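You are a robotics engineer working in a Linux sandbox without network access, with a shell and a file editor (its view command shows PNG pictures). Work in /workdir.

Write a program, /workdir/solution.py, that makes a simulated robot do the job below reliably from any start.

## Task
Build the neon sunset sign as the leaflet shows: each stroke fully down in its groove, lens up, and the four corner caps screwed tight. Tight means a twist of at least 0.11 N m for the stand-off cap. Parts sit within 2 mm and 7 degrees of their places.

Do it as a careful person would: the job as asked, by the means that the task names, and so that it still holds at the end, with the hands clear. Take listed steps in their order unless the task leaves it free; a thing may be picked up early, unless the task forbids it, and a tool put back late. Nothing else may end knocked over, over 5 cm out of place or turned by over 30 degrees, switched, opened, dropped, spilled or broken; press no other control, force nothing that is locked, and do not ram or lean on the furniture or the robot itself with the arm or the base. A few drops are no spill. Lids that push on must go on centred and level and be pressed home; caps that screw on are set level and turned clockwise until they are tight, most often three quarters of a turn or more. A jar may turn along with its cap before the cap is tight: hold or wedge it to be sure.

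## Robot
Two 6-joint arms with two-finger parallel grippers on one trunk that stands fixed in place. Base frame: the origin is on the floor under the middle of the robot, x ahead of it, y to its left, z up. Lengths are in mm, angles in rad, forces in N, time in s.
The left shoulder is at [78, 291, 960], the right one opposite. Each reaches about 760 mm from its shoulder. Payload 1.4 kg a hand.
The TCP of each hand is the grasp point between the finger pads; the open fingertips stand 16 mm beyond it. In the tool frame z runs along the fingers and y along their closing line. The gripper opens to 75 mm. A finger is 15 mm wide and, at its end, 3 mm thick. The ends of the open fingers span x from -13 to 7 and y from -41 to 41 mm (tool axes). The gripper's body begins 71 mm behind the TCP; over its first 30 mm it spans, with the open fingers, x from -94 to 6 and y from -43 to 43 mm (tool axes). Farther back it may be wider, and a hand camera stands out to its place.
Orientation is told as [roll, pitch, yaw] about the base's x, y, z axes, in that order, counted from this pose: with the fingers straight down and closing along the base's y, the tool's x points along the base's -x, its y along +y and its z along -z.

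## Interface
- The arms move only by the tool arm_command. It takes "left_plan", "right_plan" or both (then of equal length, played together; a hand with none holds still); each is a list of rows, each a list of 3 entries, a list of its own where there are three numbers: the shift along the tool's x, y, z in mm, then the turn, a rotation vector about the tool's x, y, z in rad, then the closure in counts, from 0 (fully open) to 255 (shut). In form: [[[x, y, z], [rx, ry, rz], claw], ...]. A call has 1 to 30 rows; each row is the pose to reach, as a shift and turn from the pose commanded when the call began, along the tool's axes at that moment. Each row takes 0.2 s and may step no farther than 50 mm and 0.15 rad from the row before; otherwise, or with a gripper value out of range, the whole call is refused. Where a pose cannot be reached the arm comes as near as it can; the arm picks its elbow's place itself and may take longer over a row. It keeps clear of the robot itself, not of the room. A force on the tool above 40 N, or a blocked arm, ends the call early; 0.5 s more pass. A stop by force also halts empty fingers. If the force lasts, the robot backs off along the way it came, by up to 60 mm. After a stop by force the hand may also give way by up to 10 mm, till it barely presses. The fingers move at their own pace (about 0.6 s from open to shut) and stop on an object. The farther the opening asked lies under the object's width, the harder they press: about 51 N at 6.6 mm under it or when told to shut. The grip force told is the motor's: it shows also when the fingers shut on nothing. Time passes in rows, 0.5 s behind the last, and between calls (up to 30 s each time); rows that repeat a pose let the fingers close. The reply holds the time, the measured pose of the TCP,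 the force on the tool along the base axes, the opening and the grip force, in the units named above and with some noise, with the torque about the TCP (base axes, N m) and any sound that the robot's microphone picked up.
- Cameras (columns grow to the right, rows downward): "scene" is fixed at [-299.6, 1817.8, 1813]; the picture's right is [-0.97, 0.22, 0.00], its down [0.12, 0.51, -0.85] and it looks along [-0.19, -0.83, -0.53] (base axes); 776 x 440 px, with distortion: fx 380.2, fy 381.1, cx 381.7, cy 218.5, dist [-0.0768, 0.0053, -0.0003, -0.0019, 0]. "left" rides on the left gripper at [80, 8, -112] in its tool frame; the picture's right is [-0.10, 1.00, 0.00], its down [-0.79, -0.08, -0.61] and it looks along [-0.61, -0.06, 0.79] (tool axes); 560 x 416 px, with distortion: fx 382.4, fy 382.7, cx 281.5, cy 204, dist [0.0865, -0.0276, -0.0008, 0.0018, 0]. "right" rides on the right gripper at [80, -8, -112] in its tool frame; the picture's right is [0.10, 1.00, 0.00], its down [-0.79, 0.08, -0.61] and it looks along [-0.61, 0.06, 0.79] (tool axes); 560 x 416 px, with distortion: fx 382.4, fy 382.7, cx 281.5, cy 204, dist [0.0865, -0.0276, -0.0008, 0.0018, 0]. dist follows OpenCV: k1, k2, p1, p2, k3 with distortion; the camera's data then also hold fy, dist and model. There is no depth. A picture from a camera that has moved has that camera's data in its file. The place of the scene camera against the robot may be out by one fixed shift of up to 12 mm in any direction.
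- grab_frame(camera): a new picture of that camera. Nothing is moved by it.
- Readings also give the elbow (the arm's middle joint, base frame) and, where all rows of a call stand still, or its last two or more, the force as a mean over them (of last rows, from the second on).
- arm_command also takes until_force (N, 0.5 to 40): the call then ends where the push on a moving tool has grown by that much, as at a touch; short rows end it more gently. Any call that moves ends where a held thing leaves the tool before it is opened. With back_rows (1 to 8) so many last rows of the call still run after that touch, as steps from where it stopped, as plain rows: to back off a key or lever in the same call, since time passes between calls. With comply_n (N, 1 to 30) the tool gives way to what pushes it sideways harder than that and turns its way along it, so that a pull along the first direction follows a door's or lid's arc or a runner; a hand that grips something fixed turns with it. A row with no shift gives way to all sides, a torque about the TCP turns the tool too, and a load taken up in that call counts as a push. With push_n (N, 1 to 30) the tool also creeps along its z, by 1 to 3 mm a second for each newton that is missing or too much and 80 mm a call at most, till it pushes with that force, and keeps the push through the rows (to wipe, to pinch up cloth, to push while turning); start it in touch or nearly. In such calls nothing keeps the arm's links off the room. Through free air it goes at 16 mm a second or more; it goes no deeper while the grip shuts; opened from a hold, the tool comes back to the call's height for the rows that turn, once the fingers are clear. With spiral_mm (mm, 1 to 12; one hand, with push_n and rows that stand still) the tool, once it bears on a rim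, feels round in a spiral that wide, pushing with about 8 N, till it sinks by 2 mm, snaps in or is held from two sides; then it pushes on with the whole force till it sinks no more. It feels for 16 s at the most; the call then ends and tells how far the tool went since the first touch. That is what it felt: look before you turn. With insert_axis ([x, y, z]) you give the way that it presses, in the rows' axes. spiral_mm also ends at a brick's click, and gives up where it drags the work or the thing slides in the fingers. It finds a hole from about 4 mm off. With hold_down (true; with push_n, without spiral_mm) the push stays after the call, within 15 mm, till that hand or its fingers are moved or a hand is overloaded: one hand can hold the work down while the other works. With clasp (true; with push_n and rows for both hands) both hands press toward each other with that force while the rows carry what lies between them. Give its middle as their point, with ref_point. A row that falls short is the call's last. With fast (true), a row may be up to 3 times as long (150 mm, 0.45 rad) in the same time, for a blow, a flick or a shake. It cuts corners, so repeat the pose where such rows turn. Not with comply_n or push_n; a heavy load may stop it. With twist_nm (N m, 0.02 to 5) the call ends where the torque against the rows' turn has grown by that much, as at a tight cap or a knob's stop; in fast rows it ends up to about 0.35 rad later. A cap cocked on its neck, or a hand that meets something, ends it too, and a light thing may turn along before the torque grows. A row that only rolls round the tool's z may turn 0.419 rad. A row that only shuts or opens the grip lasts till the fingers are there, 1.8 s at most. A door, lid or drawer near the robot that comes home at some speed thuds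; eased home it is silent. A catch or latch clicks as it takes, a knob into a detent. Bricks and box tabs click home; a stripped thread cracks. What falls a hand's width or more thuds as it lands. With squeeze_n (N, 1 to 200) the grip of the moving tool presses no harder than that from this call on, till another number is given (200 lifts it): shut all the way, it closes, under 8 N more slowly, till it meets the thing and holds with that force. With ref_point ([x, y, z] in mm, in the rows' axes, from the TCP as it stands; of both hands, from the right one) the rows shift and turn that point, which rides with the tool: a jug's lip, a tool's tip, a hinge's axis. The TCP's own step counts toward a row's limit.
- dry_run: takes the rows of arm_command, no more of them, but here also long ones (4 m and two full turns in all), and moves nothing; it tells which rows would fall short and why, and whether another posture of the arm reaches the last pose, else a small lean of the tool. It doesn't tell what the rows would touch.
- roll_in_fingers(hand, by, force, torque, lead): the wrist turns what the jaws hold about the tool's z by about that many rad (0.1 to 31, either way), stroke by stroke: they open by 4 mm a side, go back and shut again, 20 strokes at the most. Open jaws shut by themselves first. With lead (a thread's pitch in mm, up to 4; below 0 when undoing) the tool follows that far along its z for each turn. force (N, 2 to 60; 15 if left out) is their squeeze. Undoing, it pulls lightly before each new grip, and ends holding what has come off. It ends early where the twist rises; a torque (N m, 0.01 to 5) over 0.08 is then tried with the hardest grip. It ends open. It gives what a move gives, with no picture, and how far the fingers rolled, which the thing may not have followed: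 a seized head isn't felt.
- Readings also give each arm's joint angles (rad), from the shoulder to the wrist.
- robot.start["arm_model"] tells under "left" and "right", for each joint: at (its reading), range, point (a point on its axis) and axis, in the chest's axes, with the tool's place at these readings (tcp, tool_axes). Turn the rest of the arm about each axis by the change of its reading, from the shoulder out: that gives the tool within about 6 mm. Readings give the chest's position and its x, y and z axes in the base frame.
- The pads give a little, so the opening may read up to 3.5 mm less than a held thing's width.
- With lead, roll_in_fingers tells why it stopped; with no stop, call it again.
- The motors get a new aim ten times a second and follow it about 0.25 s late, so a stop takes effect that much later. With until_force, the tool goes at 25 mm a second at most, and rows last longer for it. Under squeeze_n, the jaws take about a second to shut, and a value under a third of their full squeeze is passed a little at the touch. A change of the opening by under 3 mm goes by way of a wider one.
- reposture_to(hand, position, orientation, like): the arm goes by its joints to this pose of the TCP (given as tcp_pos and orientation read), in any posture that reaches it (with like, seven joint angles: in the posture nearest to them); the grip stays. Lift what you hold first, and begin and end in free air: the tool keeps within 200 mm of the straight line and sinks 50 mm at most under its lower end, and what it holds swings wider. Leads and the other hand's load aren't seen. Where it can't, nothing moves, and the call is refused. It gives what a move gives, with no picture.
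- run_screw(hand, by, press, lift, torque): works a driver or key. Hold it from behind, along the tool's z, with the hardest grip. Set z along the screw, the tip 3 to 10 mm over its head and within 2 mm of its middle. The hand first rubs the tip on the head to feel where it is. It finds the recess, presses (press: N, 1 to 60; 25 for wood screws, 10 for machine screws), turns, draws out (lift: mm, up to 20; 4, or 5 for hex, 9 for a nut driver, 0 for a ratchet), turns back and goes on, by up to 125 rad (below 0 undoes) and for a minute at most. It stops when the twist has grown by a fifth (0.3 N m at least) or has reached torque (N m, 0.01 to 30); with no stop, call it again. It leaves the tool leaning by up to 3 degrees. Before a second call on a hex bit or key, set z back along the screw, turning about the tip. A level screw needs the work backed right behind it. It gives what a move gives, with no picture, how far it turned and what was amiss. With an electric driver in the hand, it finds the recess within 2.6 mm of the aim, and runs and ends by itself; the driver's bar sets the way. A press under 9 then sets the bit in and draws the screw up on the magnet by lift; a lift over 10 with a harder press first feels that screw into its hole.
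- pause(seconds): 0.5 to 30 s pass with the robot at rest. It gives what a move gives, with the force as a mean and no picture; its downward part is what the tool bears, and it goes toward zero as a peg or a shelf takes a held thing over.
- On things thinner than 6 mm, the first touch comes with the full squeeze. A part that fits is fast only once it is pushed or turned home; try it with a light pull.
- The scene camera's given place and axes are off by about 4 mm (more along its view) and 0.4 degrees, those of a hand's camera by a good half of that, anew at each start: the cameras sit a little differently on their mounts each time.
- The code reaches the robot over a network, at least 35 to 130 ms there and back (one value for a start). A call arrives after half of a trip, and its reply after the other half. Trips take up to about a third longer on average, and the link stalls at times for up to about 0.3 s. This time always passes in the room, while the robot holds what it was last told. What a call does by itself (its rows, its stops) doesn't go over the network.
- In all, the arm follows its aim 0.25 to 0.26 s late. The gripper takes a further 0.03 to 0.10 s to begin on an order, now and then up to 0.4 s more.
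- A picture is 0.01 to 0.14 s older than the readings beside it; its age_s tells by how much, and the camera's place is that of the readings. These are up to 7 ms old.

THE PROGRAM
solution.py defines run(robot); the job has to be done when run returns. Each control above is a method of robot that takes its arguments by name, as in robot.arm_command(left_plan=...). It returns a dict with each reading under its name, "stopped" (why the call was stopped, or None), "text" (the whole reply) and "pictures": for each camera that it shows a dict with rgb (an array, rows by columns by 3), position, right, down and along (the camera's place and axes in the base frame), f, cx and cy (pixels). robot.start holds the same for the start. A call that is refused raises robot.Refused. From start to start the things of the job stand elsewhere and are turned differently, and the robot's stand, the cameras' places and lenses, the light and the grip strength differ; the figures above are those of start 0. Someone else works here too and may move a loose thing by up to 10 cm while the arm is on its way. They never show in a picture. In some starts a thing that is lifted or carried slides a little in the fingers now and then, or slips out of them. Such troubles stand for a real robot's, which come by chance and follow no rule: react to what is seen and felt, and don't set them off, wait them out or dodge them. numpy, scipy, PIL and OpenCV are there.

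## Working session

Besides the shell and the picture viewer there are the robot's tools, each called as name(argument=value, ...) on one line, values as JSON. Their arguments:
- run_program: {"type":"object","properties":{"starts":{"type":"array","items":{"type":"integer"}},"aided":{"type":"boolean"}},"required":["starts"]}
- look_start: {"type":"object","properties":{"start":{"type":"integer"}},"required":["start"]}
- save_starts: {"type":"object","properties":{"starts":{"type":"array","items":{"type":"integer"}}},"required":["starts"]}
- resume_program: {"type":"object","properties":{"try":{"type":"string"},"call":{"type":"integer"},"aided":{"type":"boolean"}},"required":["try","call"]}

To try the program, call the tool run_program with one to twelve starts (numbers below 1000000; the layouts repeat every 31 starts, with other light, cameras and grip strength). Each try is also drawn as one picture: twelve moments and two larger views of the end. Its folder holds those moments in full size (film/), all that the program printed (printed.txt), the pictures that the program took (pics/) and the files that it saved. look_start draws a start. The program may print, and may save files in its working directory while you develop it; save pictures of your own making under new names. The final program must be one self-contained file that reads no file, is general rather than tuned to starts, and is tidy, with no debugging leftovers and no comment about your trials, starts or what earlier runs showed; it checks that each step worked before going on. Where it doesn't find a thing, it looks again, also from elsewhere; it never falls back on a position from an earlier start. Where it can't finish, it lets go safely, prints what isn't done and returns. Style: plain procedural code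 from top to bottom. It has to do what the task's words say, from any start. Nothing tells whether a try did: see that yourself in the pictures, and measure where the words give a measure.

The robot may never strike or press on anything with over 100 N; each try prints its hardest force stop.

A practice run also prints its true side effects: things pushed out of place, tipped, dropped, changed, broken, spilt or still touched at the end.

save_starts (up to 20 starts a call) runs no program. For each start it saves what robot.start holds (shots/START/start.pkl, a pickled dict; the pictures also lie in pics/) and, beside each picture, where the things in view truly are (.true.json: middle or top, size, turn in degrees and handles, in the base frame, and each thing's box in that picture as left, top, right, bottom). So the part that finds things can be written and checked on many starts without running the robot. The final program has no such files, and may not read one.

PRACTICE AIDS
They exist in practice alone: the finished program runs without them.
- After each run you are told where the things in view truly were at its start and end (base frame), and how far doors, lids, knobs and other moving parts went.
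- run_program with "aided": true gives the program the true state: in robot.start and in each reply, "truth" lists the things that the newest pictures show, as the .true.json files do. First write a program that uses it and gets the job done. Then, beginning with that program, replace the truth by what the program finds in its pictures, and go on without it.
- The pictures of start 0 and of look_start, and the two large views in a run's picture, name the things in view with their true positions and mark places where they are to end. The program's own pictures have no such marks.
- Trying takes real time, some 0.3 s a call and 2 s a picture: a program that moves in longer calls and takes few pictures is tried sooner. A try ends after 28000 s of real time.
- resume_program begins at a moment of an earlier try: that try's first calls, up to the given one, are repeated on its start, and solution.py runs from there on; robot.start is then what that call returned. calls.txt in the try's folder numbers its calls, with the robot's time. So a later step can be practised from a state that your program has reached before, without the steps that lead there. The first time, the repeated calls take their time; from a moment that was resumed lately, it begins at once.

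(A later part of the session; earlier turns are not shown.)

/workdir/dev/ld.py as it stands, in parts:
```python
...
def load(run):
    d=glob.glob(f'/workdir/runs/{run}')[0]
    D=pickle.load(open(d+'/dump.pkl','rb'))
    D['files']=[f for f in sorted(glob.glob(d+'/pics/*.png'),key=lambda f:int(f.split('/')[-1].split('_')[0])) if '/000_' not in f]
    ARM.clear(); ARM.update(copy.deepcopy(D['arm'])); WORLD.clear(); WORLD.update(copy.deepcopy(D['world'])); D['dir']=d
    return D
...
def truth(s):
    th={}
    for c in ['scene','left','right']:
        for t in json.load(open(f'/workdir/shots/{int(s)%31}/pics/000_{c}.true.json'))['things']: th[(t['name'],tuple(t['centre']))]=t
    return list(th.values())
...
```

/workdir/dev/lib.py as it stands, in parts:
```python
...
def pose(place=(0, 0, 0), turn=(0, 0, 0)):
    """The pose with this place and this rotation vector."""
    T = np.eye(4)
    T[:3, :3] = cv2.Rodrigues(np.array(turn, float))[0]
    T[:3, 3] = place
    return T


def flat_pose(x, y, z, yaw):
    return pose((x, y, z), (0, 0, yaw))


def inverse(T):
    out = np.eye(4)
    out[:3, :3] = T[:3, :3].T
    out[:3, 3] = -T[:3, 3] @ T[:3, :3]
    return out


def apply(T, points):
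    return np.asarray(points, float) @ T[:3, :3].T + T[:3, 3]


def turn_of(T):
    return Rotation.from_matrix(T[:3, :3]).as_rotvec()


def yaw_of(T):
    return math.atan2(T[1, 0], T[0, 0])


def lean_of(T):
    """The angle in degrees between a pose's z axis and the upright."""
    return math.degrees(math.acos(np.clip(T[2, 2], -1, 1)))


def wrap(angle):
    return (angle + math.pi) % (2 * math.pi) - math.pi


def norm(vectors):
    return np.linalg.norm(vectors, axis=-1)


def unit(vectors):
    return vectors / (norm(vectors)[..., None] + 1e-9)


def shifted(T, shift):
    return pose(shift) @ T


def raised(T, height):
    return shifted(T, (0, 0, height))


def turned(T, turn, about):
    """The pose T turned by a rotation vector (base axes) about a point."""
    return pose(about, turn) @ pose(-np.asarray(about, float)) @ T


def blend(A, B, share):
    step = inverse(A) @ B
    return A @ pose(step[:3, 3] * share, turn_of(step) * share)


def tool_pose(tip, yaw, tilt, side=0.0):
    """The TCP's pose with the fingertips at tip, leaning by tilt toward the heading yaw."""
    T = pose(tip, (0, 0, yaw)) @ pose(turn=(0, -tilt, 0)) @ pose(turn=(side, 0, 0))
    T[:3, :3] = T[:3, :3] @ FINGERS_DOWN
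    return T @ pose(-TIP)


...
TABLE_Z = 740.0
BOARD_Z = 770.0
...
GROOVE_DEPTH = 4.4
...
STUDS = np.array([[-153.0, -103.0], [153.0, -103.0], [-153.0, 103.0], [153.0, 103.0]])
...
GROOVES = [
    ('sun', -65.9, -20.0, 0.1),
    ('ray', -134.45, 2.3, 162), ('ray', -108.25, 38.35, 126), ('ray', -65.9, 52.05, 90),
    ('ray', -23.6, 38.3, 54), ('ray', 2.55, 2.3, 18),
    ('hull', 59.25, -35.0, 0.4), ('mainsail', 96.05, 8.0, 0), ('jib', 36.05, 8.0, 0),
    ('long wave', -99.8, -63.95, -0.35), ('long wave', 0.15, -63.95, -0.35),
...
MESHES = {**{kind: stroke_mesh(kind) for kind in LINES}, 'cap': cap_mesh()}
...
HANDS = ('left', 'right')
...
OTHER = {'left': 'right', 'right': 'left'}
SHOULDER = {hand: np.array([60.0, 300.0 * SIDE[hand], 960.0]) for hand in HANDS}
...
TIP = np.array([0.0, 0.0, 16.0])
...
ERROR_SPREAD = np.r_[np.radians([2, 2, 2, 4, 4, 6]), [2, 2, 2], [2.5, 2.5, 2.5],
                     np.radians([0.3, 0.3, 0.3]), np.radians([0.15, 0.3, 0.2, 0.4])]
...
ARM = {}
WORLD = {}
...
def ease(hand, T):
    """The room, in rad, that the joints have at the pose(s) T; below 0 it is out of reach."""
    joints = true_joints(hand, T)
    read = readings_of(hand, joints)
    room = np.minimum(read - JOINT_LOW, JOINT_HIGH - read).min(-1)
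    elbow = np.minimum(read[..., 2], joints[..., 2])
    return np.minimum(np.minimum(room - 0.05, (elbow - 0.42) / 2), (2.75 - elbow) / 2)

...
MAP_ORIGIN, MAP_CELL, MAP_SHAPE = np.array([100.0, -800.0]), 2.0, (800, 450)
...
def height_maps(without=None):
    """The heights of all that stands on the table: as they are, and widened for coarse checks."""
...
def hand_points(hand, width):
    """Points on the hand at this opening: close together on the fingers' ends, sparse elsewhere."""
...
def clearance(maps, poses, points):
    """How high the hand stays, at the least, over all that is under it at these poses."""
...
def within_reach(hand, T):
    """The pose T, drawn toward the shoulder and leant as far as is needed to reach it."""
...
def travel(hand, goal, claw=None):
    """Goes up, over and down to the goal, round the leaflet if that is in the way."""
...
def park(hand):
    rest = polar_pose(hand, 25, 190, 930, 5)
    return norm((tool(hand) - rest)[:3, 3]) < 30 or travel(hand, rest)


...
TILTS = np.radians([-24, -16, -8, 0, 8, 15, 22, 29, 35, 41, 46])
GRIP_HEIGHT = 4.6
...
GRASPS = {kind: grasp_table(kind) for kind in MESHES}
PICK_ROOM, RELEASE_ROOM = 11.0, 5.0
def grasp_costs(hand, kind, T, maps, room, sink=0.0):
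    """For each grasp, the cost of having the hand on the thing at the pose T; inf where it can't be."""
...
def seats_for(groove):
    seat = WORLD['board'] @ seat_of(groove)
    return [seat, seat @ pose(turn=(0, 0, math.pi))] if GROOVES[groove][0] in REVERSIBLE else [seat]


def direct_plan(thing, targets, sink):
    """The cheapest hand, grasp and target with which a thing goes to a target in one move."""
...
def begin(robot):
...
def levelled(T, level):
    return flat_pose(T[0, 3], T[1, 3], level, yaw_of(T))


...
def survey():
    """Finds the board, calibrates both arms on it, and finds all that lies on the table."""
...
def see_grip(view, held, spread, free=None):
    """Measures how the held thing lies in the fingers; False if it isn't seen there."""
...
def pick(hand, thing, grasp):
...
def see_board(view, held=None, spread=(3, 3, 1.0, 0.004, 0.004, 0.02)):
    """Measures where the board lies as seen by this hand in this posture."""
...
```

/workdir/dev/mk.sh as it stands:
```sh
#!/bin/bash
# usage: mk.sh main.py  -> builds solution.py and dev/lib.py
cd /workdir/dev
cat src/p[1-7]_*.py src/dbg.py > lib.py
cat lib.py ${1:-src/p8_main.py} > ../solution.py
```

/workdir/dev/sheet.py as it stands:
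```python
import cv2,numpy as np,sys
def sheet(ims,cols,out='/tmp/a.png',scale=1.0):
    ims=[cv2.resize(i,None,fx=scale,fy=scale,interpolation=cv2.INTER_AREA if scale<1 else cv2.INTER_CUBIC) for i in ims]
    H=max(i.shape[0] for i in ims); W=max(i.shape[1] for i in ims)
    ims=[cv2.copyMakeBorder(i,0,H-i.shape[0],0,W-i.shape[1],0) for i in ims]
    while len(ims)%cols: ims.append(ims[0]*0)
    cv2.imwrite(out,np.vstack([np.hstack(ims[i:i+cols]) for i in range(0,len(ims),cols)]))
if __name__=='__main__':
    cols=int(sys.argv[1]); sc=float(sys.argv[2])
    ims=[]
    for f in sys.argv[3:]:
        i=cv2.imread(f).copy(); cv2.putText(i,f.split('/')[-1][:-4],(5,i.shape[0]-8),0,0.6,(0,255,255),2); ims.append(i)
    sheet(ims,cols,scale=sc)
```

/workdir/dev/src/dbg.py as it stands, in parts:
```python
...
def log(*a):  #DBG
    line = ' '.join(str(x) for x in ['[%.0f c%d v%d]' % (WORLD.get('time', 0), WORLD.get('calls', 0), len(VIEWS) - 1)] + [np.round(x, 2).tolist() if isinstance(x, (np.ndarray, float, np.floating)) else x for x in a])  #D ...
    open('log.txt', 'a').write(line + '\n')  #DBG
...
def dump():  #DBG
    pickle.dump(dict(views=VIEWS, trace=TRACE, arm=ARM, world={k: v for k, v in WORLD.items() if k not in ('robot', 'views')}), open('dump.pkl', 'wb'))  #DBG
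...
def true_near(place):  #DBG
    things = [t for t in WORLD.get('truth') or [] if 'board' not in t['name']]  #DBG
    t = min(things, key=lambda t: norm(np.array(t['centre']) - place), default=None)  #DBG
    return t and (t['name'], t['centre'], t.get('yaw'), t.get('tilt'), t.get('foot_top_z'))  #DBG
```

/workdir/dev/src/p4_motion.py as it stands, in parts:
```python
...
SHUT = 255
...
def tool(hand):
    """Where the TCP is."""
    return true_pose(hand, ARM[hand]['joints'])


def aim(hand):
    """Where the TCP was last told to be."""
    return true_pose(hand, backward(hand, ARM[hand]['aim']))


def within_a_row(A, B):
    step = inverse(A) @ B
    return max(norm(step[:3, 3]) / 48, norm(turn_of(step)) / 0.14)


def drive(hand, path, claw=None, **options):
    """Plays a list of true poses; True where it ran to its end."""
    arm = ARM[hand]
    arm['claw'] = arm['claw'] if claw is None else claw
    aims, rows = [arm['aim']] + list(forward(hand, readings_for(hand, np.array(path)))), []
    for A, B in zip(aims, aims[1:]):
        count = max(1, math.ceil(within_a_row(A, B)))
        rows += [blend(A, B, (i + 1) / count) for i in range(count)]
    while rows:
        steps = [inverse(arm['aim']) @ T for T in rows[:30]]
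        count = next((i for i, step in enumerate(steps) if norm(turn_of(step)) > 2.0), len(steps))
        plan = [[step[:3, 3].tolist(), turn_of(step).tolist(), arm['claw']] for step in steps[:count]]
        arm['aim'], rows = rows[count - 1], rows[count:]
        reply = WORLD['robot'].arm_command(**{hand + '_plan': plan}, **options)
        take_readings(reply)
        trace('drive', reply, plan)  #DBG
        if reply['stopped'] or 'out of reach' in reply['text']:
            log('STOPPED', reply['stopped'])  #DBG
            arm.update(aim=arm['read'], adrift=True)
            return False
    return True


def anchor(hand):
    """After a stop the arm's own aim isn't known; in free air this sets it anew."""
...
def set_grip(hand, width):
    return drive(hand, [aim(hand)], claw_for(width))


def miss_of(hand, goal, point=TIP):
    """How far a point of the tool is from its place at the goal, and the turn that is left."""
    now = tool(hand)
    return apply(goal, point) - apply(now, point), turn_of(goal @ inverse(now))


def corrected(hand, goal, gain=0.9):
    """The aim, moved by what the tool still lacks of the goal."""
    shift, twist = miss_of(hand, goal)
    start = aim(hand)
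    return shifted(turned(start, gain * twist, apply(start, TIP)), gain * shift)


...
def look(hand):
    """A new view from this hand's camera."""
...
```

```bash
cd /workdir/dev; cat ld.py fake.py; grep -E "TURN|closed|CAP " ../runs/014_start25/log.txt | cut -c1-220 | head -20; sed -n 150,175p ../runs/014_start25/calls.txt | cut -c1-200; nproc
```

```text
import lib,glob,pickle,cv2,numpy as np,json,re,copy
from lib import *
from sheet import sheet
np.set_printoptions(linewidth=200,suppress=True)
lib.log=lambda *a: print(*[np.round(x, 2).tolist() if isinstance(x, (np.ndarray, float, np.floating)) else x for x in a])
def load(run):
    d=glob.glob(f'/workdir/runs/{run}')[0]
    D=pickle.load(open(d+'/dump.pkl','rb'))
    D['files']=[f for f in sorted(glob.glob(d+'/pics/*.png'),key=lambda f:int(f.split('/')[-1].split('_')[0])) if '/000_' not in f]
    ARM.clear(); ARM.update(copy.deepcopy(D['arm'])); WORLD.clear(); WORLD.update(copy.deepcopy(D['world'])); D['dir']=d
    return D
def getview(D,i,final=False):
    v=D['views'][i]; pic=dict(v['picture']); pic['rgb']=cv2.imread(D['files'][i])[...,::-1]
    if not final:
        s=copy.deepcopy(v['state']); ARM.update(s['arm']); WORLD.update(s['world'])
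    w=make_view(v['hand'],pic,v['joints'],v['width']); w['n']=i
    return w
def bgr(view): return view['rgb'][...,::-1].copy()
def crop(view,c,r,z,gamma=1.0):
    M=np.array([[z,0,-z*(c[0]-r[0])],[0,z,-z*(c[1]-r[1])]],float)
    im=cv2.warpAffine(bgr(view),M,(int(2*r[0]*z),int(2*r[1]*z)),flags=cv2.INTER_CUBIC)
    im=(255*(im/255.)**gamma).astype(np.uint8)
    return im,lambda p:(np.asarray(p)-np.array(c)+r)*z
def dots(im,P,col=(0,255,255),r=1):
    for p in np.reshape(P,(-1,2)):
        if abs(p).max()<5000: cv2.circle(im,(int(p[0]*8),int(p[1]*8)),int(r*8),col,-1,cv2.LINE_AA,3)
def draw(im,v,kind,T,f=lambda p:p,col=(0,255,255),r=1,sunk=False):
    rel=inverse(v['camera'])@T; p,d,a,b=(SUNK_CREASES if sunk else CREASES)[kind].transpose(1,0,2); s=inverse(rel)[:3,3]-p
    dots(im,f(to_pixels(v,apply(rel,p[((a*s).sum(1)>0)!=((b*s).sum(1)>0)]))),col,r)
KN={'neon sun':'sun','neon ray':'ray','neon hull':'hull','neon mainsail':'mainsail','neon jib':'jib','long neon wave':'long wave','short neon wave':'short wave','neon gull':'gull','stand-off cap':'cap'}
def truth(s):
    th={}
    for c in ['scene','left','right']:
        for t in json.load(open(f'/workdir/shots/{int(s)%31}/pics/000_{c}.true.json'))['things']: th[(t['name'],tuple(t['centre']))]=t
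    return list(th.values())
def show(D,idx,cols=4,scale=0.85,zoom=None):
    ims=[]
    for i in idx:
        im=cv2.imread(D['files'][i])
        if zoom: im=cv2.resize(im[max(0,150-zoom*3//4):150+zoom*3//4,280-zoom:280+zoom],None,fx=280/zoom,fy=280/zoom,interpolation=cv2.INTER_CUBIC)
        cv2.putText(im,'v%d'%i,(5,im.shape[0]-8),0,0.7,(0,255,255),2); ims.append(im)
    sheet(ims,cols,scale=scale)
# kinematic stand-in for the robot, to catch slips in the code before a real try
from ld import *
import sys,runpy
class Fake:
    class Refused(Exception): pass
    def __init__(s,n):
        s.start=pickle.load(open(f'../shots/{n}/start.pkl','rb')); s.r=dict(s.start); s.T={}
        for h in HANDS:
            T=pose(s.r[h+'_tcp_pos']); T[:3,:3]=Rotation.from_euler('xyz',s.r[h+'_orientation']).as_matrix()@FINGERS_DOWN; s.T[h]=T
    def arm_command(s,**k):
        for h in HANDS:
            if h+'_plan' in k:
                p=k[h+'_plan']; prev=np.eye(4)
                for r in p:
                    T=pose(r[0],r[1]); d=inverse(prev)@T; assert norm(d[:3,3])<=50 and norm(turn_of(d))<=.15; prev=T
                s.T[h]=s.T[h]@T; s.r[h+'_tcp_pos']=s.T[h][:3,3].tolist(); s.r[h+'_orientation']=Rotation.from_matrix(s.T[h][:3,:3]@FINGERS_DOWN).as_euler('xyz').tolist(); s.r[h+'_width']=75*(1-p[-1][2]/255)
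        s.r['t']+=.2*len(p)+.5; s.r['text']=''; s.r['stopped']=None; return s.r
    def grab_frame(s,camera): return {'pictures':{camera:s.start['pictures'][camera]}}
if __name__=='__main__':
    R=Fake(19); begin(R)
    for h in HANDS:
        park(h); print([round(float(ease(h,polar_pose(h,*p))),2) for p in SURVEY])
        for p in SURVEY: travel(h,polar_pose(h,*p),SHUT); look(h)
    print(R.r['t'],{k:len(g['cost']) for k,g in GRASPS.items()},[len(p) for p in hand_points('left',20)])
    T=truth(24); b=[t for t in T if 'board' in t['name']][0]; WORLD['board']=flat_pose(*b['centre'][:2],770,math.radians(b['yaw']))
    WORLD['things']=[{'kind':KN[t['name']],'pose':flat_pose(*t['centre'][:2],740,math.radians(t['yaw']))} for t in T if t['name'] in KN]
    import time; t0=time.time()
    for g,(kind,*_) in enumerate(GROOVES):
        print(g,kind,[(lambda p:p and round(float(p['cost']),1))(direct_plan(t,seats_for(g),2)) for t in WORLD['things'] if t['kind']==kind]); WORLD['filled'].add(g)
    print(time.time()-t0)
[94 c66 v29] CAP 0 [328.05, 193.62, 770.0] left 0.0 [224.58, -126.71]
[110 c73 v31] closed 21.5 50.9
[292 c117 v43] CAP 1 [332.38, -112.52, 770.78] right 0.0 [272.53, 121.64]
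[314 c131 v45] closed 21.5 50.8
[492 c151 v52] CAP 2 [537.21, 192.47, 770.42] left 8.0 [553.38, 245.62]
[507 c163 v54] closed 21.2 50.9
[545 c199 v63] TURN 0 True [-0.9, 1.8, 6.0, -0.2, 0.3, -28.2] [8.6, -2.1, -0.2] [0.07, 0.13, 0.12] 21.9 22.5 ('stand-off cap', [536.0, 194.0, 782.0], -145.0, 0, [775.0, 789.0])
[555 c207 v64] TURN 1 True [-0.5, 0.4, 4.8, 0.4, -0.2, -27.7] [-3.7, 1.0, 1.4] [-0.05, 0.02, 0.06] 22.1 18.6 ('stand-off cap', [536.0, 193.0, 782.0], 157.0, 0, [775.0, 789.0])
[566 c215 v65] TURN 2 True [-0.6, -0.1, 4.7, 0.5, -0.0, -28.0] [-10.0, 2.1, 1.0] [0.0, -0.14, -0.06] 22.0 19.0 ('stand-off cap', [536.0, 193.0, 782.0], 98.0, 0, [775.0, 789.0])
[577 c223 v66] TURN 3 True [0.1, -1.0, 5.2, 0.5, 0.2, -27.8] [-7.6, 1.4, -0.5] [0.02, -0.09, 0.05] 22.0 18.7 ('stand-off cap', [537.0, 192.0, 782.0], 41.0, 0, [775.0, 789.0])
[588 c231 v67] TURN 4 True [0.8, -1.5, 6.9, -0.1, -0.0, -27.3] [3.8, -0.1, 0.2] [0.05, 0.07, 0.07] 22.2 18.8 ('stand-off cap', [537.0, 192.0, 781.0], -15.0, 0, [774.0, 788.0])
[600 c239 v68] TURN 5 True [0.4, -1.2, 6.8, 0.6, -0.0, -27.7] [-6.1, 0.9, -0.1] [0.0, -0.02, 0.02] 22.4 18.2 ('stand-off cap', [537.0, 191.0, 781.0], -71.0, 0, [774.0, 788.0])
[610 c246 v69] TURN 6 True [-0.1, -0.9, 4.7, 0.6, -0.1, -27.4] [-0.5, 0.4, -0.1] [-0.04, -0.01, 0.08] 22.5 19.4 ('stand-off cap', [537.0, 191.0, 781.0], -127.0, 0, [774.0, 788.0])
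[621 c254 v70] TURN 7 True [1.7, -2.5, 7.1, 0.2, 0.4, -27.2] [3.0, -1.3, 0.0] [0.0, -0.02, -0.01] 21.7 17.6 ('stand-off cap', [537.0, 191.0, 781.0], -178.0, 0, [774.0, 788.0])
[632 c262 v71] TURN 8 True [0.3, 0.5, 5.8, 0.5, -0.2, -27.7] [9.4, -3.6, 0.2] [-0.02, 0.2, 0.12] 21.7 19.6 ('stand-off cap', [537.0, 191.0, 781.0], 126.0, 0, [774.0, 788.0])
[643 c270 v72] TURN 9 True [0.6, -2.1, 6.5, -0.3, 0.3, -27.6] [4.1, -0.8, 0.3] [0.02, -0.05, 0.08] 21.6 19.0 ('stand-off cap', [537.0, 191.0, 781.0], 68.0, 0, [774.0, 788.0])
[653 c278 v73] TURN 10 True [2.1, -1.7, 6.5, 0.0, -0.0, -27.6] [2.6, -1.6, 2.9] [-0.02, -0.07, 0.02] 22.3 19.4 ('stand-off cap', [537.0, 191.0, 781.0], 12.0, 0, [774.0, 788.0])
[665 c286 v74] TURN 11 True [0.1, -1.4, 4.7, 0.2, 0.2, -27.6] [-3.6, -0.2, -0.5] [0.03, -0.13, 0.07] 21.9 19.3 ('stand-off cap', [537.0, 191.0, 780.0], -45.0, 0, [773.0, 787.0])
[675 c295 v75] CAP 3 [540.89, -111.03, 769.61] right 8.0 [316.13, -201.71]
[685 c303 v77] closed 21.8 51.4
150 491.5 s arm_command
151 491.5 s grab_frame
152 492.4 s arm_command
153 493.2 s reposture_to
154 496.2 s arm_command
155 499.4 s arm_command
156 499.5 s grab_frame
157 500.9 s arm_command
158 501.0 s grab_frame
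159 502.4 s arm_command
160 503.5 s arm_command
161 504.7 s arm_command
162 505.9 s arm_command
163 506.9 s arm_command
164 506.9 s grab_frame
165 510.5 s arm_command
166 510.6 s grab_frame
167 512.0 s arm_command
168 513.1 s arm_command
169 514.7 s arm_command
170 514.8 s grab_frame
171 515.8 s arm_command
172 516.9 s arm_command
173 518.1 s arm_command
174 519.3 s arm_command
175 520.8 s arm_command
2
```

```bash
cd /workdir/dev; cat > t19.py <<'E'
from lib import *
import json,glob
class R: pass
for h in HANDS: ARM[h]={'errors':np.zeros(len(ERROR_SPREAD)),'sights':[]}
WORLD.update(filled=set(),capped=set(),things=[],fixtures=np.full(MAP_SHAPE,TABLE_Z,np.float32))
yaws=np.radians(np.arange(-180,181,5))
for r in range(300,700,25):
    out=[]
    for tilt in (0,5,10,15,20,25,30,35,40,45,50):
        P=np.array([tool_pose((60+r,300,777+5.5*math.sin(math.radians(tilt))),y,math.radians(tilt)) for y in yaws])
        e=ease('left',P)>0.02
        i=j=36
        if not e[i]: out.append('   -'); continue
        while i>0 and e[i-1]: i-=1
        while j<72 and e[j+1]: j+=1
        out.append('%4d'%(5*(j-i)))
    print(r,*out)
E
python t19.py; ls ../shots/0/pics; python - <<'E'
import json
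d=json.load(open('/workdir/shots/0/pics/000_scene.true.json'))
print(str(d)[:1500])
E
```

```text
300  240  230  230  220  210  210  200  190    -    -    -
325  240  230  230  220  210  210  200  190  180    -    -
350  240  230  230  220  210  210  200  190  190  180    -
375  240  230  230  220  210  210  200  200  190  180  170
400  230  230  230  220  210  210  200  200  190  180  180
425  230  230  230  220  220  210  200  200  190  180  180
450  230  230  220  220  220  210  200  200  190  190  180
475  230  230  220  220  220  210  210  200  190  190  180
500    -  230  220  220  220  210  200  190  180  180  170
525    -    -  220  180  180  170  170  170  170  160  160
550    -    -    -   30  110  130  140  140  150  150  150
575    -    -    -    -    -   90  110  120  130  130  130
600    -    -    -    -    -    -   70   90  110  110  120
625    -    -    -    -    -    -    -   60   80   90  100
650    -    -    -    -    -    -    -    -   40   70   80
675    -    -    -    -    -    -    -    -    -   30   60
000_left.json
000_left.png
000_left.true.json
000_right.json
000_right.png
000_right.true.json
000_scene.json
000_scene.png
000_scene.true.json
{'time_s': 0.0, 'things': [{'name': 'grooved backboard', 'centre': [498.0, -26.0, 760.0], 'size': [340.0, 240.0, 40.0], 'yaw': -95.0, 'tilt': 0, 'foot_top_z': [740.0, 780.0], 'box': [114, 205, 185, 247]}, {'name': 'neon sun', 'centre': [485.0, 318.0, 748.0], 'size': [80.0, 41.0, 15.0], 'yaw': 123.0, 'tilt': 0, 'foot_top_z': [740.0, 755.0], 'box': [127, 262, 141, 274]}, {'name': 'neon ray', 'centre': [432.0, 231.0, 748.0], 'size': [34.0, 8.0, 15.0], 'yaw': -164.0, 'tilt': 0, 'foot_top_z': [740.0, 755.0], 'box': [148, 251, 157, 256]}, {'name': 'neon ray', 'centre': [346.0, 328.0, 748.0], 'size': [34.0, 8.0, 15.0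], 'yaw': -123.0, 'tilt': 0, 'foot_top_z': [740.0, 755.0], 'box': [162, 261, 170, 268]}, {'name': 'neon ray', 'centre': [341.0, -314.0, 748.0], 'size': [34.0, 8.0, 15.0], 'yaw': 141.0, 'tilt': 0, 'foot_top_z': [740.0, 755.0]}, {'name': 'neon ray', 'centre': [396.0, -432.0, 748.0], 'size': [34.0, 8.0, 15.0], 'yaw': 116.0, 'tilt': 0, 'foot_top_z': [740.0, 755.0]}, {'name': 'neon ray', 'centre': [322.0, -129.0, 748.0], 'size': [34.0, 8.0, 15.0], 'yaw': -109.0, 'tilt': 0, 'foot_top_z': [740.0, 755.0]}, {'name': 'neon hull', 'centre': [475.0, -391.0, 748.0], 'size': [101.0, 28.0, 15.0], 'yaw': -165.0, 'tilt': 0, 'foot_top_z': [740.0, 755.0], 'box': [169, 190, 182, 196]}, {'name': 'neon mainsail', 'centre': [698.0, 337.0, 748.0], 'size': [57.0, 78.0, 15.0], 'yaw': 20.0, 'tilt': 0, 'foot_top_z': [740.0, 755.0], 'box': [76, 268, 92, 280]}, {'name': 'neon jib', 'centre': [431.0, 
```

```bash
cd /workdir/dev; cat > t20.py <<'E'
from ld import *
import sys
rows=[]
for run in ['014_start24','014_start0','013_start3']:
    D=load(run); prev={}
    for tag,r,aims in D['trace']:
        for h in HANDS:
            p=np.array(r[h+'_tcp_pos']); a=aims[h][:3,3]
            if h in prev and norm(a-prev[h])>0.1 and tag=='drive':
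                rad=unit((p-SHOULDER[h])*[1,1,0]); tan=np.cross([0,0,1],rad)
                d=a-prev[h]; e=p-a
                rows.append([h=='left',norm((p-SHOULDER[h])[:2]),p[2],d@rad,d@tan,d[2],e@rad,e@tan,e[2]])
            prev[h]=a
R=np.array(rows)
for name,m in [('travel low',(norm(R[:,3:6])>60)&(R[:,2]<830)&(R[:,2]>795)),('down 10-40',(R[:,5]<-10)&(norm(R[:,3:5])<8)&(R[:,2]<790)&(R[:,2]>765)),('up',(R[:,5]>20)&(norm(R[:,3:5])<8))]:
    for lo,hi in [(150,350),(350,450),(450,550),(550,700)]:
        k=m&(R[:,1]>lo)&(R[:,1]<hi)
        if k.sum(): print(name,lo,k.sum(),R[k,6:].mean(0).round(1),R[k,6:].std(0).round(1))
E
python t20.py
```

```text
travel low 150 2 [ 1.2 -0.2  1.3] [0.1 0.2 0.8]
travel low 350 17 [ 1.2 -0.1  3.1] [1.  1.6 1.6]
travel low 450 21 [0.5 0.3 3.3] [1.2 1.4 1.8]
travel low 550 9 [0.6 0.6 4.2] [1.3 2.1 2.2]
down 10-40 150 2 [ 0.4 -0.1  1.4] [0.7 0.1 0.8]
down 10-40 350 14 [ 0.9 -0.1  3. ] [0.8 1.4 0.7]
down 10-40 450 14 [ 0.5 -0.1  5.5] [1.  1.  2.5]
down 10-40 550 5 [2.1 1.6 5.1] [1.5 2.  2.3]
up 350 7 [-1.8  0.7 -6.6] [1.6 1.8 5.8]
up 450 23 [-2.4 -0.3 -8.3] [3.5 1.2 6.7]
up 550 8 [ -3.3   0.5 -11.5] [ 6.   1.6 15.4]
```

```bash
cd /workdir/dev; python - <<'E'
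import re
s=open('src/p4_motion.py').read()
s=s.replace('''def drive(hand, path, claw=None, **options):
    """Plays a list of true poses; True where it ran to its end."""''','''def drive(hand, path, claw=None, **options):
    """Plays a list of true poses; True where it ran to its end."""''')
s=s.replace("count = max(1, math.ceil(within_a_row(A, B)))","count = max(1, math.ceil(within_a_row(A, B) / (3 if options.get('fast') else 1)))")
s=s.replace("norm(turn_of(step)) > 2.0)","norm(turn_of(step)) > 2.7)")
open('src/p4_motion.py','w').write(s)
E
cat > x_ins2.py <<'E'
LEVEL=[2,2,0.03,0.001,0.001,0.05]
LEAD_TILT = math.radians(9)
LEAD_WAYS = {'sun': (50, 90, 130), 'ray': (0, 180), 'hull': (240, 296), 'mainsail': (225, 330), 'jib': (208,),
             'long wave': (-15, 165), 'short wave': (-15, 165), 'gull': (270,)}
def lead_frame(kind, degrees):
    line, angle = MESHES[kind][:, 5, :2], math.radians(degrees)
    return flat_pose(*line[np.argmax(line @ [math.cos(angle), math.sin(angle)])], 0, angle)
LEADS = {kind: [lead_frame(kind, degrees) for degrees in ways] for kind, ways in LEAD_WAYS.items()}
def unload(hand):
    drive(hand,[blend(aim(hand),tool(hand),0.6),tool(hand),tool(hand)])
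def insert(hand, held, groove, way, press):
    kind=held['kind']
    def goal(along, across, height, tilt=LEAD_TILT, lead=None):
        lead=F if lead is None else lead
        return seats_for(groove)[way] @ lead @ pose((along, across, GROOVE_DEPTH+height), (0, tilt, 0)) @ inverse(held['grip'] @ lead)
    def where():
        d=inverse(seats_for(groove)[way] @ F) @ tool(hand) @ held['grip'] @ F
        return np.r_[d[:3,3], np.degrees(turn_of(d))].round(1)
    WORLD['board'] = levelled(WORLD['board'], BOARD_Z)
    tip=apply(inverse(held['grip']),TIP); maps=height_maps(); pts=hand_points(hand,ARM[hand]['width'])
    def cost(lead):
        T=goal(-2,0,1,lead=lead); e=ease(hand,T)
        return norm(lead[:2,3]-tip[:2])/40+(0.03/(e+0.02) if e>0 else 10)+(clearance(maps,T,pts)<0)*5
    F=min(LEADS[kind],key=cost)
    seat=seats_for(groove)[way]
    log('LEAD',kind,math.degrees(yaw_of(F)),cost(F),'lever',norm(F[:2,3]-tip[:2]),'radius',norm((seat[:3,3]-SHOULDER[hand])[:2]),'d vs radial',math.degrees(wrap(yaw_of(seat@F)-math.atan2(*(seat[:3,3]-SHOULDER[hand])[1::-1]))))
    travel(hand, within_reach(hand, goal(-2.5,0,12)))
    view = look(hand)
    see_grip(view, held, LEVEL)
    see_board(view, held)
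    for attempt in range(2):
        start=aim(hand); end=corrected(hand,goal(-2.5,0,2),1.0)
        drive(hand,[blend(start,end,.6),end,end]); log('I above',where())
        shift,twist=miss_of(hand,goal(-2.5,0,2),apply(held['grip']@F,[0,0,0]))
        bias=(apply(aim(hand)@held['grip'],F[:3,3])-apply(tool(hand)@held['grip'],F[:3,3])+0.8*shift)*[1,1,0]
        tw=turn_of(aim(hand)@inverse(tool(hand)))+0.8*twist
        def cmd(*a):
            T=goal(*a); return shifted(turned(T,tw,apply(T@held['grip'],F[:3,3])),bias)
        drive(hand,[cmd(-2.5,0,z) for z in (-5,-8,-press,-press)]); w=where(); log('I press',w)
        bias=bias+0.6*((seat@F)[:3,:3]@[-2.5-w[0],-w[1],0])
        drive(hand,[cmd(a,c,-press) for a,c in [(-2.5,2),(-2.5,4),(-2.5,2),(-2.5,0),(-2.5,-2),(-2.5,-4),(-2.5,-2),(-2,0)]]); log('I across',where())
        drive(hand,[cmd(a,c,-press) for a,c in [(-1,2.5),(0,3),(1,0),(2,-3),(3,-3),(4,0),(4,3),(4,0)]]); log('I along',where())
        view=look(hand); log('I truth',true_near(seat[:3,3]))
        drive(hand,[cmd(4-s,c,-press-1.5*s,LEAD_TILT*(1-s)) for s,c in zip(np.linspace(.125,1,8),(-2,-2,0,2,2,0,-2,0))]); log('I level',where())
        drive(hand,[cmd(a,c,-press-2,0) for a,c in [(1,3),(-2,0),(1,-3),(3,0),(0,0)]]); w=where(); log('I wiggle',w)
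        view=look(hand); log('I truth',true_near(seat[:3,3]))
        if w[2]<2.8 or attempt: break
        drive(hand,[raised(tool(hand),8),goal(-2.5,0,12)]); see_grip(look(hand),held,[2,2,1,.02,.02,.05])
    unload(hand)
    set_grip(hand, ARM[hand]['width'] + RELEASE_ROOM)
    ARM[hand]['held'] = None
    drive(hand, [raised(aim(hand), 12), raised(aim(hand), 40)])
    view = look(hand)
    log('RESULT', groove, true_near(seat[:3,3]))
    WORLD['filled'].add(groove)
def strokes():
    n=0
    for groove, (kind, *_) in enumerate(GROOVES):
        if groove in (3,4,11): continue
        plans = [(direct_plan(t, seats_for(groove), 2), t) for t in WORLD['things'] if t['kind'] == kind]
        plans = [p for p in plans if p[0]]
        if not plans: log('NO PLAN', groove); continue
        plan, thing = min(plans, key=lambda p: p[0]['cost'])
        hand = plan['hand']
        log('PLAN', groove, kind, hand, plan['cost'], thing['pose'][:2, 3], 'tilt', 180 - lean_of(GRASPS[kind]['pose'][plan['grasp']]), GRASPS[kind]['width'][plan['grasp']])
        park(OTHER[hand])
        held = pick(hand, thing, plan['grasp'])
        if held: insert(hand, held, groove, plan['target'], 11); n+=1
        if WORLD['time']>520: break
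def cap_place(stud): return apply(WORLD['board'],[*STUDS[stud],0])
def cap_hold(stud,yaw,tilt,foot=2.5):
    return tool_pose(cap_place(stud)+[0,0,foot+GRIP_HEIGHT+5.5*math.sin(tilt)],yaw,tilt)
def turning_range(hand,stud):
    place=cap_place(stud); heading=math.atan2(*(place-SHOULDER[hand])[1::-1]); yaws=heading+np.radians(np.arange(-120,121,5))
    WORLD['capped'].discard(stud); maps=height_maps(); pts=hand_points(hand,32); best=(0,0,0,0)
    for tilt in TILTS[TILTS>=0]:
        P=np.array([cap_hold(stud,y,tilt) for y in yaws]); ok=(ease(hand,P)>0.06)&(clearance(maps,P,pts)>1)
        i=j=24
        if not ok[i]: continue
        while i>0 and ok[i-1]: i-=1
        while j<48 and ok[j+1]: j+=1
        best=max(best,(min(yaws[j]-yaws[i],2.65)-0.5*tilt,tilt,(yaws[i]+yaws[j])/2,min(yaws[j]-yaws[i],2.65)))
    return best
def caps():
    order=sorted(range(4),key=lambda s:cap_place(s)[0])
    for number,stud in enumerate([order[0],order[3],order[2]]):
        if WORLD['time']>480: break
        place=cap_place(stud); best=None
        hand=max(HANDS,key=lambda h:turning_range(h,stud)[0]); _,tilt,middle,sweep=turning_range(hand,stud)
        for thing in [t for t in WORLD['things'] if t['kind']=='cap']:
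            maps=height_maps(without=thing)
            pk=grasp_costs(hand,'cap',thing['pose'],maps,PICK_ROOM)+GRASPS['cap']['cost']
            for g in np.nonzero(np.isfinite(pk))[0]:
                t=TILTS[g%len(TILTS)]
                if ease(hand,cap_hold(stud,middle,t,10))>0.05:
                    c=pk[g]+abs(t-tilt)*3
                    if best is None or c<best[0]: best=(c,thing,g)
        if not best: log('NO CAP PLAN',stud,place); continue
        _,thing,g=best
        log('CAP',stud,place,hand,'radius',norm((place-SHOULDER[hand])[:2]),'tilt',math.degrees(tilt),math.degrees(TILTS[g%len(TILTS)]),'sweep',math.degrees(sweep),thing['pose'][:2,3])
        park(OTHER[hand]); held=pick(hand,thing,g)
        if not held: continue
        def goal(x,y,h,yaw=0):
            hold=inverse(held['grip']); own=math.atan2(-hold[1,0],-hold[0,0])
            return flat_pose(*(cap_place(stud)+[x,y,h]),middle+yaw-own)@hold
        def where():
            T=tool(hand)@held['grip']; return np.r_[T[:3,3]-cap_place(stud),np.degrees(T[:2,2]),np.degrees(wrap(math.atan2(-tool(hand)[1,0],-tool(hand)[0,0])-middle))].round(1)
        WORLD['board'] = levelled(WORLD['board'], BOARD_Z)
        travel(hand,within_reach(hand,goal(0,0,24)))
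        view=look(hand); see_grip(view,held,LEVEL); see_board(view,held)
        for n in range(4):
            start=aim(hand); end=corrected(hand,goal(0,0,12),1.0)
            drive(hand,[blend(start,end,.6),end,end]); log('C above',where())
            bias=(corrected(hand,goal(0,0,12),0.8)-goal(0,0,12))[:3,3]*[1,1,0]
            drive(hand,[shifted(goal(0,0,z),bias) for z in (5,2,-1,-1)]); w=where(); log('C press',w)
            for r in (2.5,3.5,4.5):
                if w[2]<7.5: break
                bias=bias-0.6*w[:3]*[1,1,0]
                drive(hand,[shifted(goal(r*math.cos(a),r*math.sin(a),-1),bias) for a in np.arange(9)*math.pi/4]+[shifted(goal(0,0,-1),bias)]); w=where(); log('C circle',r,w)
            if w[2]<7.5: break
            drive(hand,[raised(tool(hand),8),goal(0,0,24)])
        view=look(hand); log('C truth',true_near(place))
        if w[2]>=7.5: return
        drive(hand,[shifted(goal(0,0,-5,-a*sweep),bias) for a in np.linspace(0,.45,8)]); log('C first',where())
        unload(hand); set_grip(hand,31); ARM[hand]['held']=None
        limits=[0.15,0.15,0.25,0.4,0.7,1.2] if number==0 else [0.15,0.15,0.15]
        held['grip']=inverse(cap_hold(stud,middle,tilt))@flat_pose(*cap_place(stud),0)
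        def arc_path(a,b,step): return [cap_hold(stud,middle+y,tilt) for y in np.linspace(a,b,math.ceil(abs(a-b)/step)+1)[1:]]
        for k in range(45):
            now=math.radians(where()[5]); fast=(number+k//2)%2==1
            drive(hand,arc_path(now,sweep/2,0.25 if fast else 0.135),**({'fast':True} if fast else {})); back=where()
            if ARM[hand]['adrift']: anchor(hand)
            if k%2==0:
                view=look(hand); see_board(view); log('C truth',true_near(place))
            drive(hand,[cap_hold(stud,middle+sweep/2,tilt)],SHUT,squeeze_n=20 if limits[0]<0.3 else 50); shut=where()
            ok=drive(hand,arc_path(sweep/2,-sweep/2,0.135),SHUT,twist_nm=limits[0])
            r=WORLD['reply']; log('TURN',k,fast,ok,limits[0],back[:3],shut[:3],where(),r[hand+'_force'],r[hand+'_wrist_torque'],ARM[hand]['width'],r[hand+'_grasp_force'])
            if not ok:
                view=look(hand); log('C truth',true_near(place)); limits.pop(0)
            set_grip(hand,31)
            if not limits: break
        drive(hand,[raised(aim(hand),15),raised(aim(hand),40)],squeeze_n=200); view=look(hand); log('CAPPED',true_near(place))
        WORLD['capped'].add(stud)
def work(robot):
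    begin(robot)
    survey()
    caps() if WORLD['board'][1,3]>0 else strokes()
def run(robot):
    t0=time.time()
    try: work(robot)
    finally: print('real', time.time()-t0); dump()
E
./mk.sh x_ins2.py; python - <<'E'
import sys; sys.path.insert(0,'/workdir/dev')
from ld import *
for s in range(31):
    b=[t for t in truth(s) if 'board' in t['name']][0]; print(s,b['centre'][:2],b['yaw'],end=' | ')
E
```

```text
0 [498.0, -26.0] -95.0 | 1 [481.0, 70.0] -90.0 | 2 [480.0, -7.0] -92.0 | 3 [480.0, -60.0] -90.0 | 4 [418.0, -94.0] -86.0 | 5 [396.0, -61.0] -92.0 | 6 [524.0, -106.0] -88.0 | 7 [480.0, -60.0] -90.0 | 8 [530.0, -160.0] -90.0 | 9 [473.0, 42.0] -83.0 | 10 [492.0, -21.0] -85.0 | 11 [601.0, 8.0] 87.0 | 12 [590.0, -66.0] -92.0 | 13 [404.0, -128.0] -86.0 | 14 [369.0, 93.0] -90.0 | 15 [530.0, -10.0] -90.0 | 16 [530.0, -110.0] -90.0 | 17 [524.0, -52.0] 94.0 | 18 [424.0, -62.0] -89.0 | 19 [535.0, -59.0] -179.0 | 20 [530.0, -60.0] -90.0 | 21 [498.0, 59.0] -91.0 | 22 [464.0, 0.0] -84.0 | 23 [428.0, -93.0] -94.0 | 24 [480.0, -110.0] -90.0 | 25 [430.0, 40.0] -90.0 | 26 [529.0, 55.0] -89.0 | 27 [527.0, -1.0] -89.0 | 28 [530.0, 40.0] -90.0 | 29 [480.0, -110.0] -90.0 | 30 [461.0, 39.0] -92.0 | 
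```

run_program(starts=[24,0,9,25], aided=true)

```text
start 24: the program ran to its end; ended at 482 s after 375 calls; force stops 0; side effects: none; picture: runs/015_start24/film.png
truly, at the start (base frame, mm): grooved backboard middle [480.0, -110.0, 760.0], turned -90.0 degrees; neon sun middle [622.0, 368.0, 748.0], turned 16.0 degrees; neon ray middle [436.0, 98.0, 748.0], turned 94.0 degrees; neon ray middle [389.0, 193.0, 748.0], turned -62.0 degrees; neon ray middle [420.0, -398.0, 748.0], turned -127.0 degrees; neon ray middle [678.0, -230.0, 748.0], turned -71.0 degrees; neon ray middle [520.0, -320.0, 748.0], turned 60.0 degrees; neon hull middle [734.0, -465.0, 748.0], turned 175.0 degrees; neon mainsail middle [628.0, 130.0, 748.0], turned 121.0 degrees; neon jib middle [422.0, -471.0, 748.0], turned -152.0 degrees; long neon wave middle [549.0, 254.0, 748.0], turned -85.0 degrees; long neon wave middle [668.0, -377.0, 748.0], turned -106.0 degrees; long neon wave middle [482.0, 169.0, 748.0], turned -20.0 degrees; short neon wave middle [324.0, -466.0, 748.0], turned 75.0 degrees; short neon wave middle [298.0, 219.0, 748.0], turned -118.0 degrees; neon gull middle [299.0, -69.0, 748.0], turned 41.0 degrees
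truly, at the end (base frame, mm): grooved backboard middle [480.0, -110.0, 760.0], turned -90.0 degrees; neon sun middle [480.0, -44.0, 774.0], turned -89.0 degrees; neon ray middle [483.0, -113.0, 774.0], turned -72.0 degrees; neon ray middle [678.0, -230.0, 748.0], turned -71.0 degrees; neon hull middle [455.0, -202.0, 774.0], turned -90.0 degrees; neon jib middle [517.0, -169.0, 774.0], turned -91.0 degrees; long neon wave middle [416.0, -111.0, 774.0], turned -89.0 degrees; long neon wave middle [668.0, -377.0, 748.0], turned -106.0 degrees; long neon wave middle [417.0, -16.0, 779.0], turned -89.0 degrees; short neon wave middle [382.0, -60.0, 774.0], turned -90.0 degrees; short neon wave middle [382.0, -160.0, 774.0], turned -89.0 degrees; neon gull middle [563.0, -121.0, 779.0], turned -104.0 degrees; stand-off cap middle [650.0, -35.0, 747.0], turned 80.0 degrees; stand-off cap middle [300.0, -303.0, 747.0], turned 88.0 degrees; leaflet middle [810.0, -144.0, 873.0], turned -89.0 degrees; folded teal t-shirt middle [472.0, 547.0, 771.0], turned -89.0 degrees
real 825.6593084335327

start 0: the program ran to its end; ended at 523 s after 392 calls; force stops 0; side effects: none; picture: runs/015_start0/film.png
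truly, at the start (base frame, mm): grooved backboard middle [498.0, -26.0, 760.0], turned -95.0 degrees; neon sun middle [485.0, 318.0, 748.0], turned 123.0 degrees; neon ray middle [432.0, 231.0, 748.0], turned -164.0 degrees; neon ray middle [346.0, 328.0, 748.0], turned -123.0 degrees; neon ray middle [341.0, -314.0, 748.0], turned 141.0 degrees; neon ray middle [396.0, -432.0, 748.0], turned 116.0 degrees; neon ray middle [322.0, -129.0, 748.0], turned -109.0 degrees; neon hull middle [475.0, -391.0, 748.0], turned -165.0 degrees; neon mainsail middle [698.0, 337.0, 748.0], turned 20.0 degrees; neon jib middle [431.0, -315.0, 748.0], turned -90.0 degrees; long neon wave middle [331.0, 227.0, 748.0], turned 41.0 degrees; long neon wave middle [654.0, -364.0, 748.0], turned 99.0 degrees; long neon wave middle [428.0, 419.0, 748.0], turned 50.0 degrees; short neon wave middle [620.0, 262.0, 748.0], turned 97.0 degrees; neon gull middle [574.0, -411.0, 748.0], turned 160.0 degrees; neon gull middle [317.0, 46.0, 748.0], turned 12.0 degrees
truly, at the end (base frame, mm): grooved backboard middle [500.0, -28.0, 760.0], turned -95.0 degrees; neon sun middle [472.0, 50.0, 779.0], turned -105.0 degrees; neon ray middle [346.0, 328.0, 748.0], turned -123.0 degrees; neon ray middle [502.0, -30.0, 774.0], turned 102.0 degrees; neon ray middle [547.0, 77.0, 774.0], turned 32.0 degrees; neon mainsail middle [533.0, -152.0, 774.0], turned -95.0 degrees; neon jib middle [536.0, -94.0, 779.0], turned -94.0 degrees; long neon wave middle [654.0, -364.0, 748.0], turned 99.0 degrees; neon gull middle [531.0, -432.0, 748.0], turned 169.0 degrees; neon gull middle [596.0, 76.0, 774.0], turned -85.0 degrees; stand-off cap middle [566.0, 277.0, 747.0], turned -136.0 degrees; folded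 teal t-shirt middle [472.0, 647.0, 771.0], turned -89.0 degrees; folded teal t-shirt middle [464.0, 639.0, 750.0], turned -91.0 degrees
real 876.854238986969

start 9: the program ran to its end; ended at 373 s after 215 calls; force stops 0; side effects: sunset cap is still touched; picture: runs/015_start9/film.png
truly, at the start (base frame, mm): grooved backboard middle [473.0, 42.0, 760.0], turned -83.0 degrees; neon sun middle [425.0, 482.0, 748.0], turned 171.0 degrees; neon ray middle [449.0, 316.0, 748.0], turned 142.0 degrees; neon ray middle [561.0, 253.0, 748.0], turned -6.0 degrees; neon ray middle [415.0, -242.0, 748.0], turned 138.0 degrees; neon hull middle [499.0, -289.0, 748.0], turned 54.0 degrees; neon mainsail middle [513.0, 341.0, 748.0], turned 4.0 degrees; neon jib middle [361.0, -307.0, 748.0], turned -82.0 degrees; long neon wave middle [302.0, 311.0, 748.0], turned -127.0 degrees; long neon wave middle [633.0, -262.0, 748.0], turned -162.0 degrees; long neon wave middle [621.0, 395.0, 748.0], turned 99.0 degrees; neon gull middle [293.0, 381.0, 748.0], turned 0.0 degrees; stand-off cap middle [396.0, 264.0, 747.0], turned -118.0 degrees; stand-off cap middle [295.0, 57.0, 747.0], turned 72.0 degrees; stand-off cap middle [303.0, 153.0, 747.0], turned -104.0 degrees; stand-off cap middle [505.0, -378.0, 747.0], turned 129.0 degrees
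truly, at the end (base frame, mm): grooved backboard middle [472.0, 45.0, 760.0], turned -88.0 degrees; neon sun middle [425.0, 482.0, 748.0], turned 171.0 degrees; neon ray middle [449.0, 316.0, 748.0], turned 142.0 degrees; neon ray middle [561.0, 253.0, 748.0], turned -6.0 degrees; neon hull middle [499.0, -289.0, 748.0], turned 54.0 degrees; neon mainsail middle [513.0, 341.0, 748.0], turned 4.0 degrees; neon jib middle [361.0, -307.0, 748.0], turned -82.0 degrees; long neon wave middle [302.0, 311.0, 748.0], turned -127.0 degrees; long neon wave middle [621.0, 395.0, 748.0], turned 99.0 degrees; neon gull middle [293.0, 381.0, 748.0], turned 0.0 degrees; stand-off cap middle [396.0, 264.0, 747.0], turned -118.0 degrees; stand-off cap middle [363.0, 194.0, 778.0], turned 98.0 degrees; stand-off cap middle [303.0, 153.0, 747.0], turned -104.0 degrees; stand-off cap middle [580.0, -94.0, 796.0], turned 99.0 degrees; leaflet middle [757.0, 3.0, 873.0], turned -94.0 degrees; folded teal t-shirt middle [422.0, 697.0, 771.0], turned -89.0 degrees
real 620.5639851093292

start 25: the program ran to its end; ended at 272 s after 156 calls; force stops 0; side effects: none; picture: runs/015_start25/film.png
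truly, at the start (base frame, mm): grooved backboard middle [430.0, 40.0, 760.0], turned -90.0 degrees; neon sun middle [558.0, 364.0, 748.0], turned -172.0 degrees; neon ray middle [433.0, 393.0, 748.0], turned -78.0 degrees; neon ray middle [593.0, 17.0, 748.0], turned 30.0 degrees; neon ray middle [527.0, -361.0, 748.0], turned -91.0 degrees; neon ray middle [469.0, -196.0, 748.0], turned 100.0 degrees; neon ray middle [622.0, -237.0, 748.0], turned 39.0 degrees; neon hull middle [477.0, -293.0, 748.0], turned 71.0 degrees; neon mainsail middle [734.0, 366.0, 748.0], turned -136.0 degrees; neon jib middle [390.0, -236.0, 748.0], turned -88.0 degrees; long neon wave middle [345.0, 437.0, 748.0], turned 110.0 degrees; long neon wave middle [271.0, -351.0, 748.0], turned 137.0 degrees; long neon wave middle [254.0, 473.0, 748.0], turned 49.0 degrees; short neon wave middle [273.0, -18.0, 748.0], turned 92.0 degrees; short neon wave middle [458.0, 301.0, 748.0], turned 123.0 degrees; neon gull middle [351.0, -329.0, 748.0], turned -112.0 degrees
truly, at the end (base frame, mm): grooved backboard middle [430.0, 40.0, 760.0], turned -90.0 degrees; neon sun middle [558.0, 364.0, 748.0], turned -172.0 degrees; neon ray middle [593.0, 17.0, 748.0], turned 30.0 degrees; neon ray middle [527.0, -361.0, 748.0], turned -91.0 degrees; neon ray middle [469.0, -196.0, 748.0], turned 100.0 degrees; neon ray middle [622.0, -237.0, 748.0], turned 39.0 degrees; neon hull middle [477.0, -293.0, 748.0], turned 71.0 degrees; neon mainsail middle [734.0, 366.0, 748.0], turned -136.0 degrees; neon jib middle [390.0, -236.0, 748.0], turned -88.0 degrees; long neon wave middle [345.0, 437.0, 748.0], turned 110.0 degrees; long neon wave middle [271.0, -351.0, 748.0], turned 137.0 degrees;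 short neon wave middle [273.0, -18.0, 748.0], turned 92.0 degrees; short neon wave middle [458.0, 301.0, 748.0], turned 123.0 degrees; neon gull middle [351.0, -329.0, 748.0], turned -112.0 degrees; stand-off cap middle [533.0, -113.0, 778.0], turned -21.0 degrees; stand-off cap middle [312.0, -202.0, 747.0], turned -145.0 degrees
real 447.93774819374084
```

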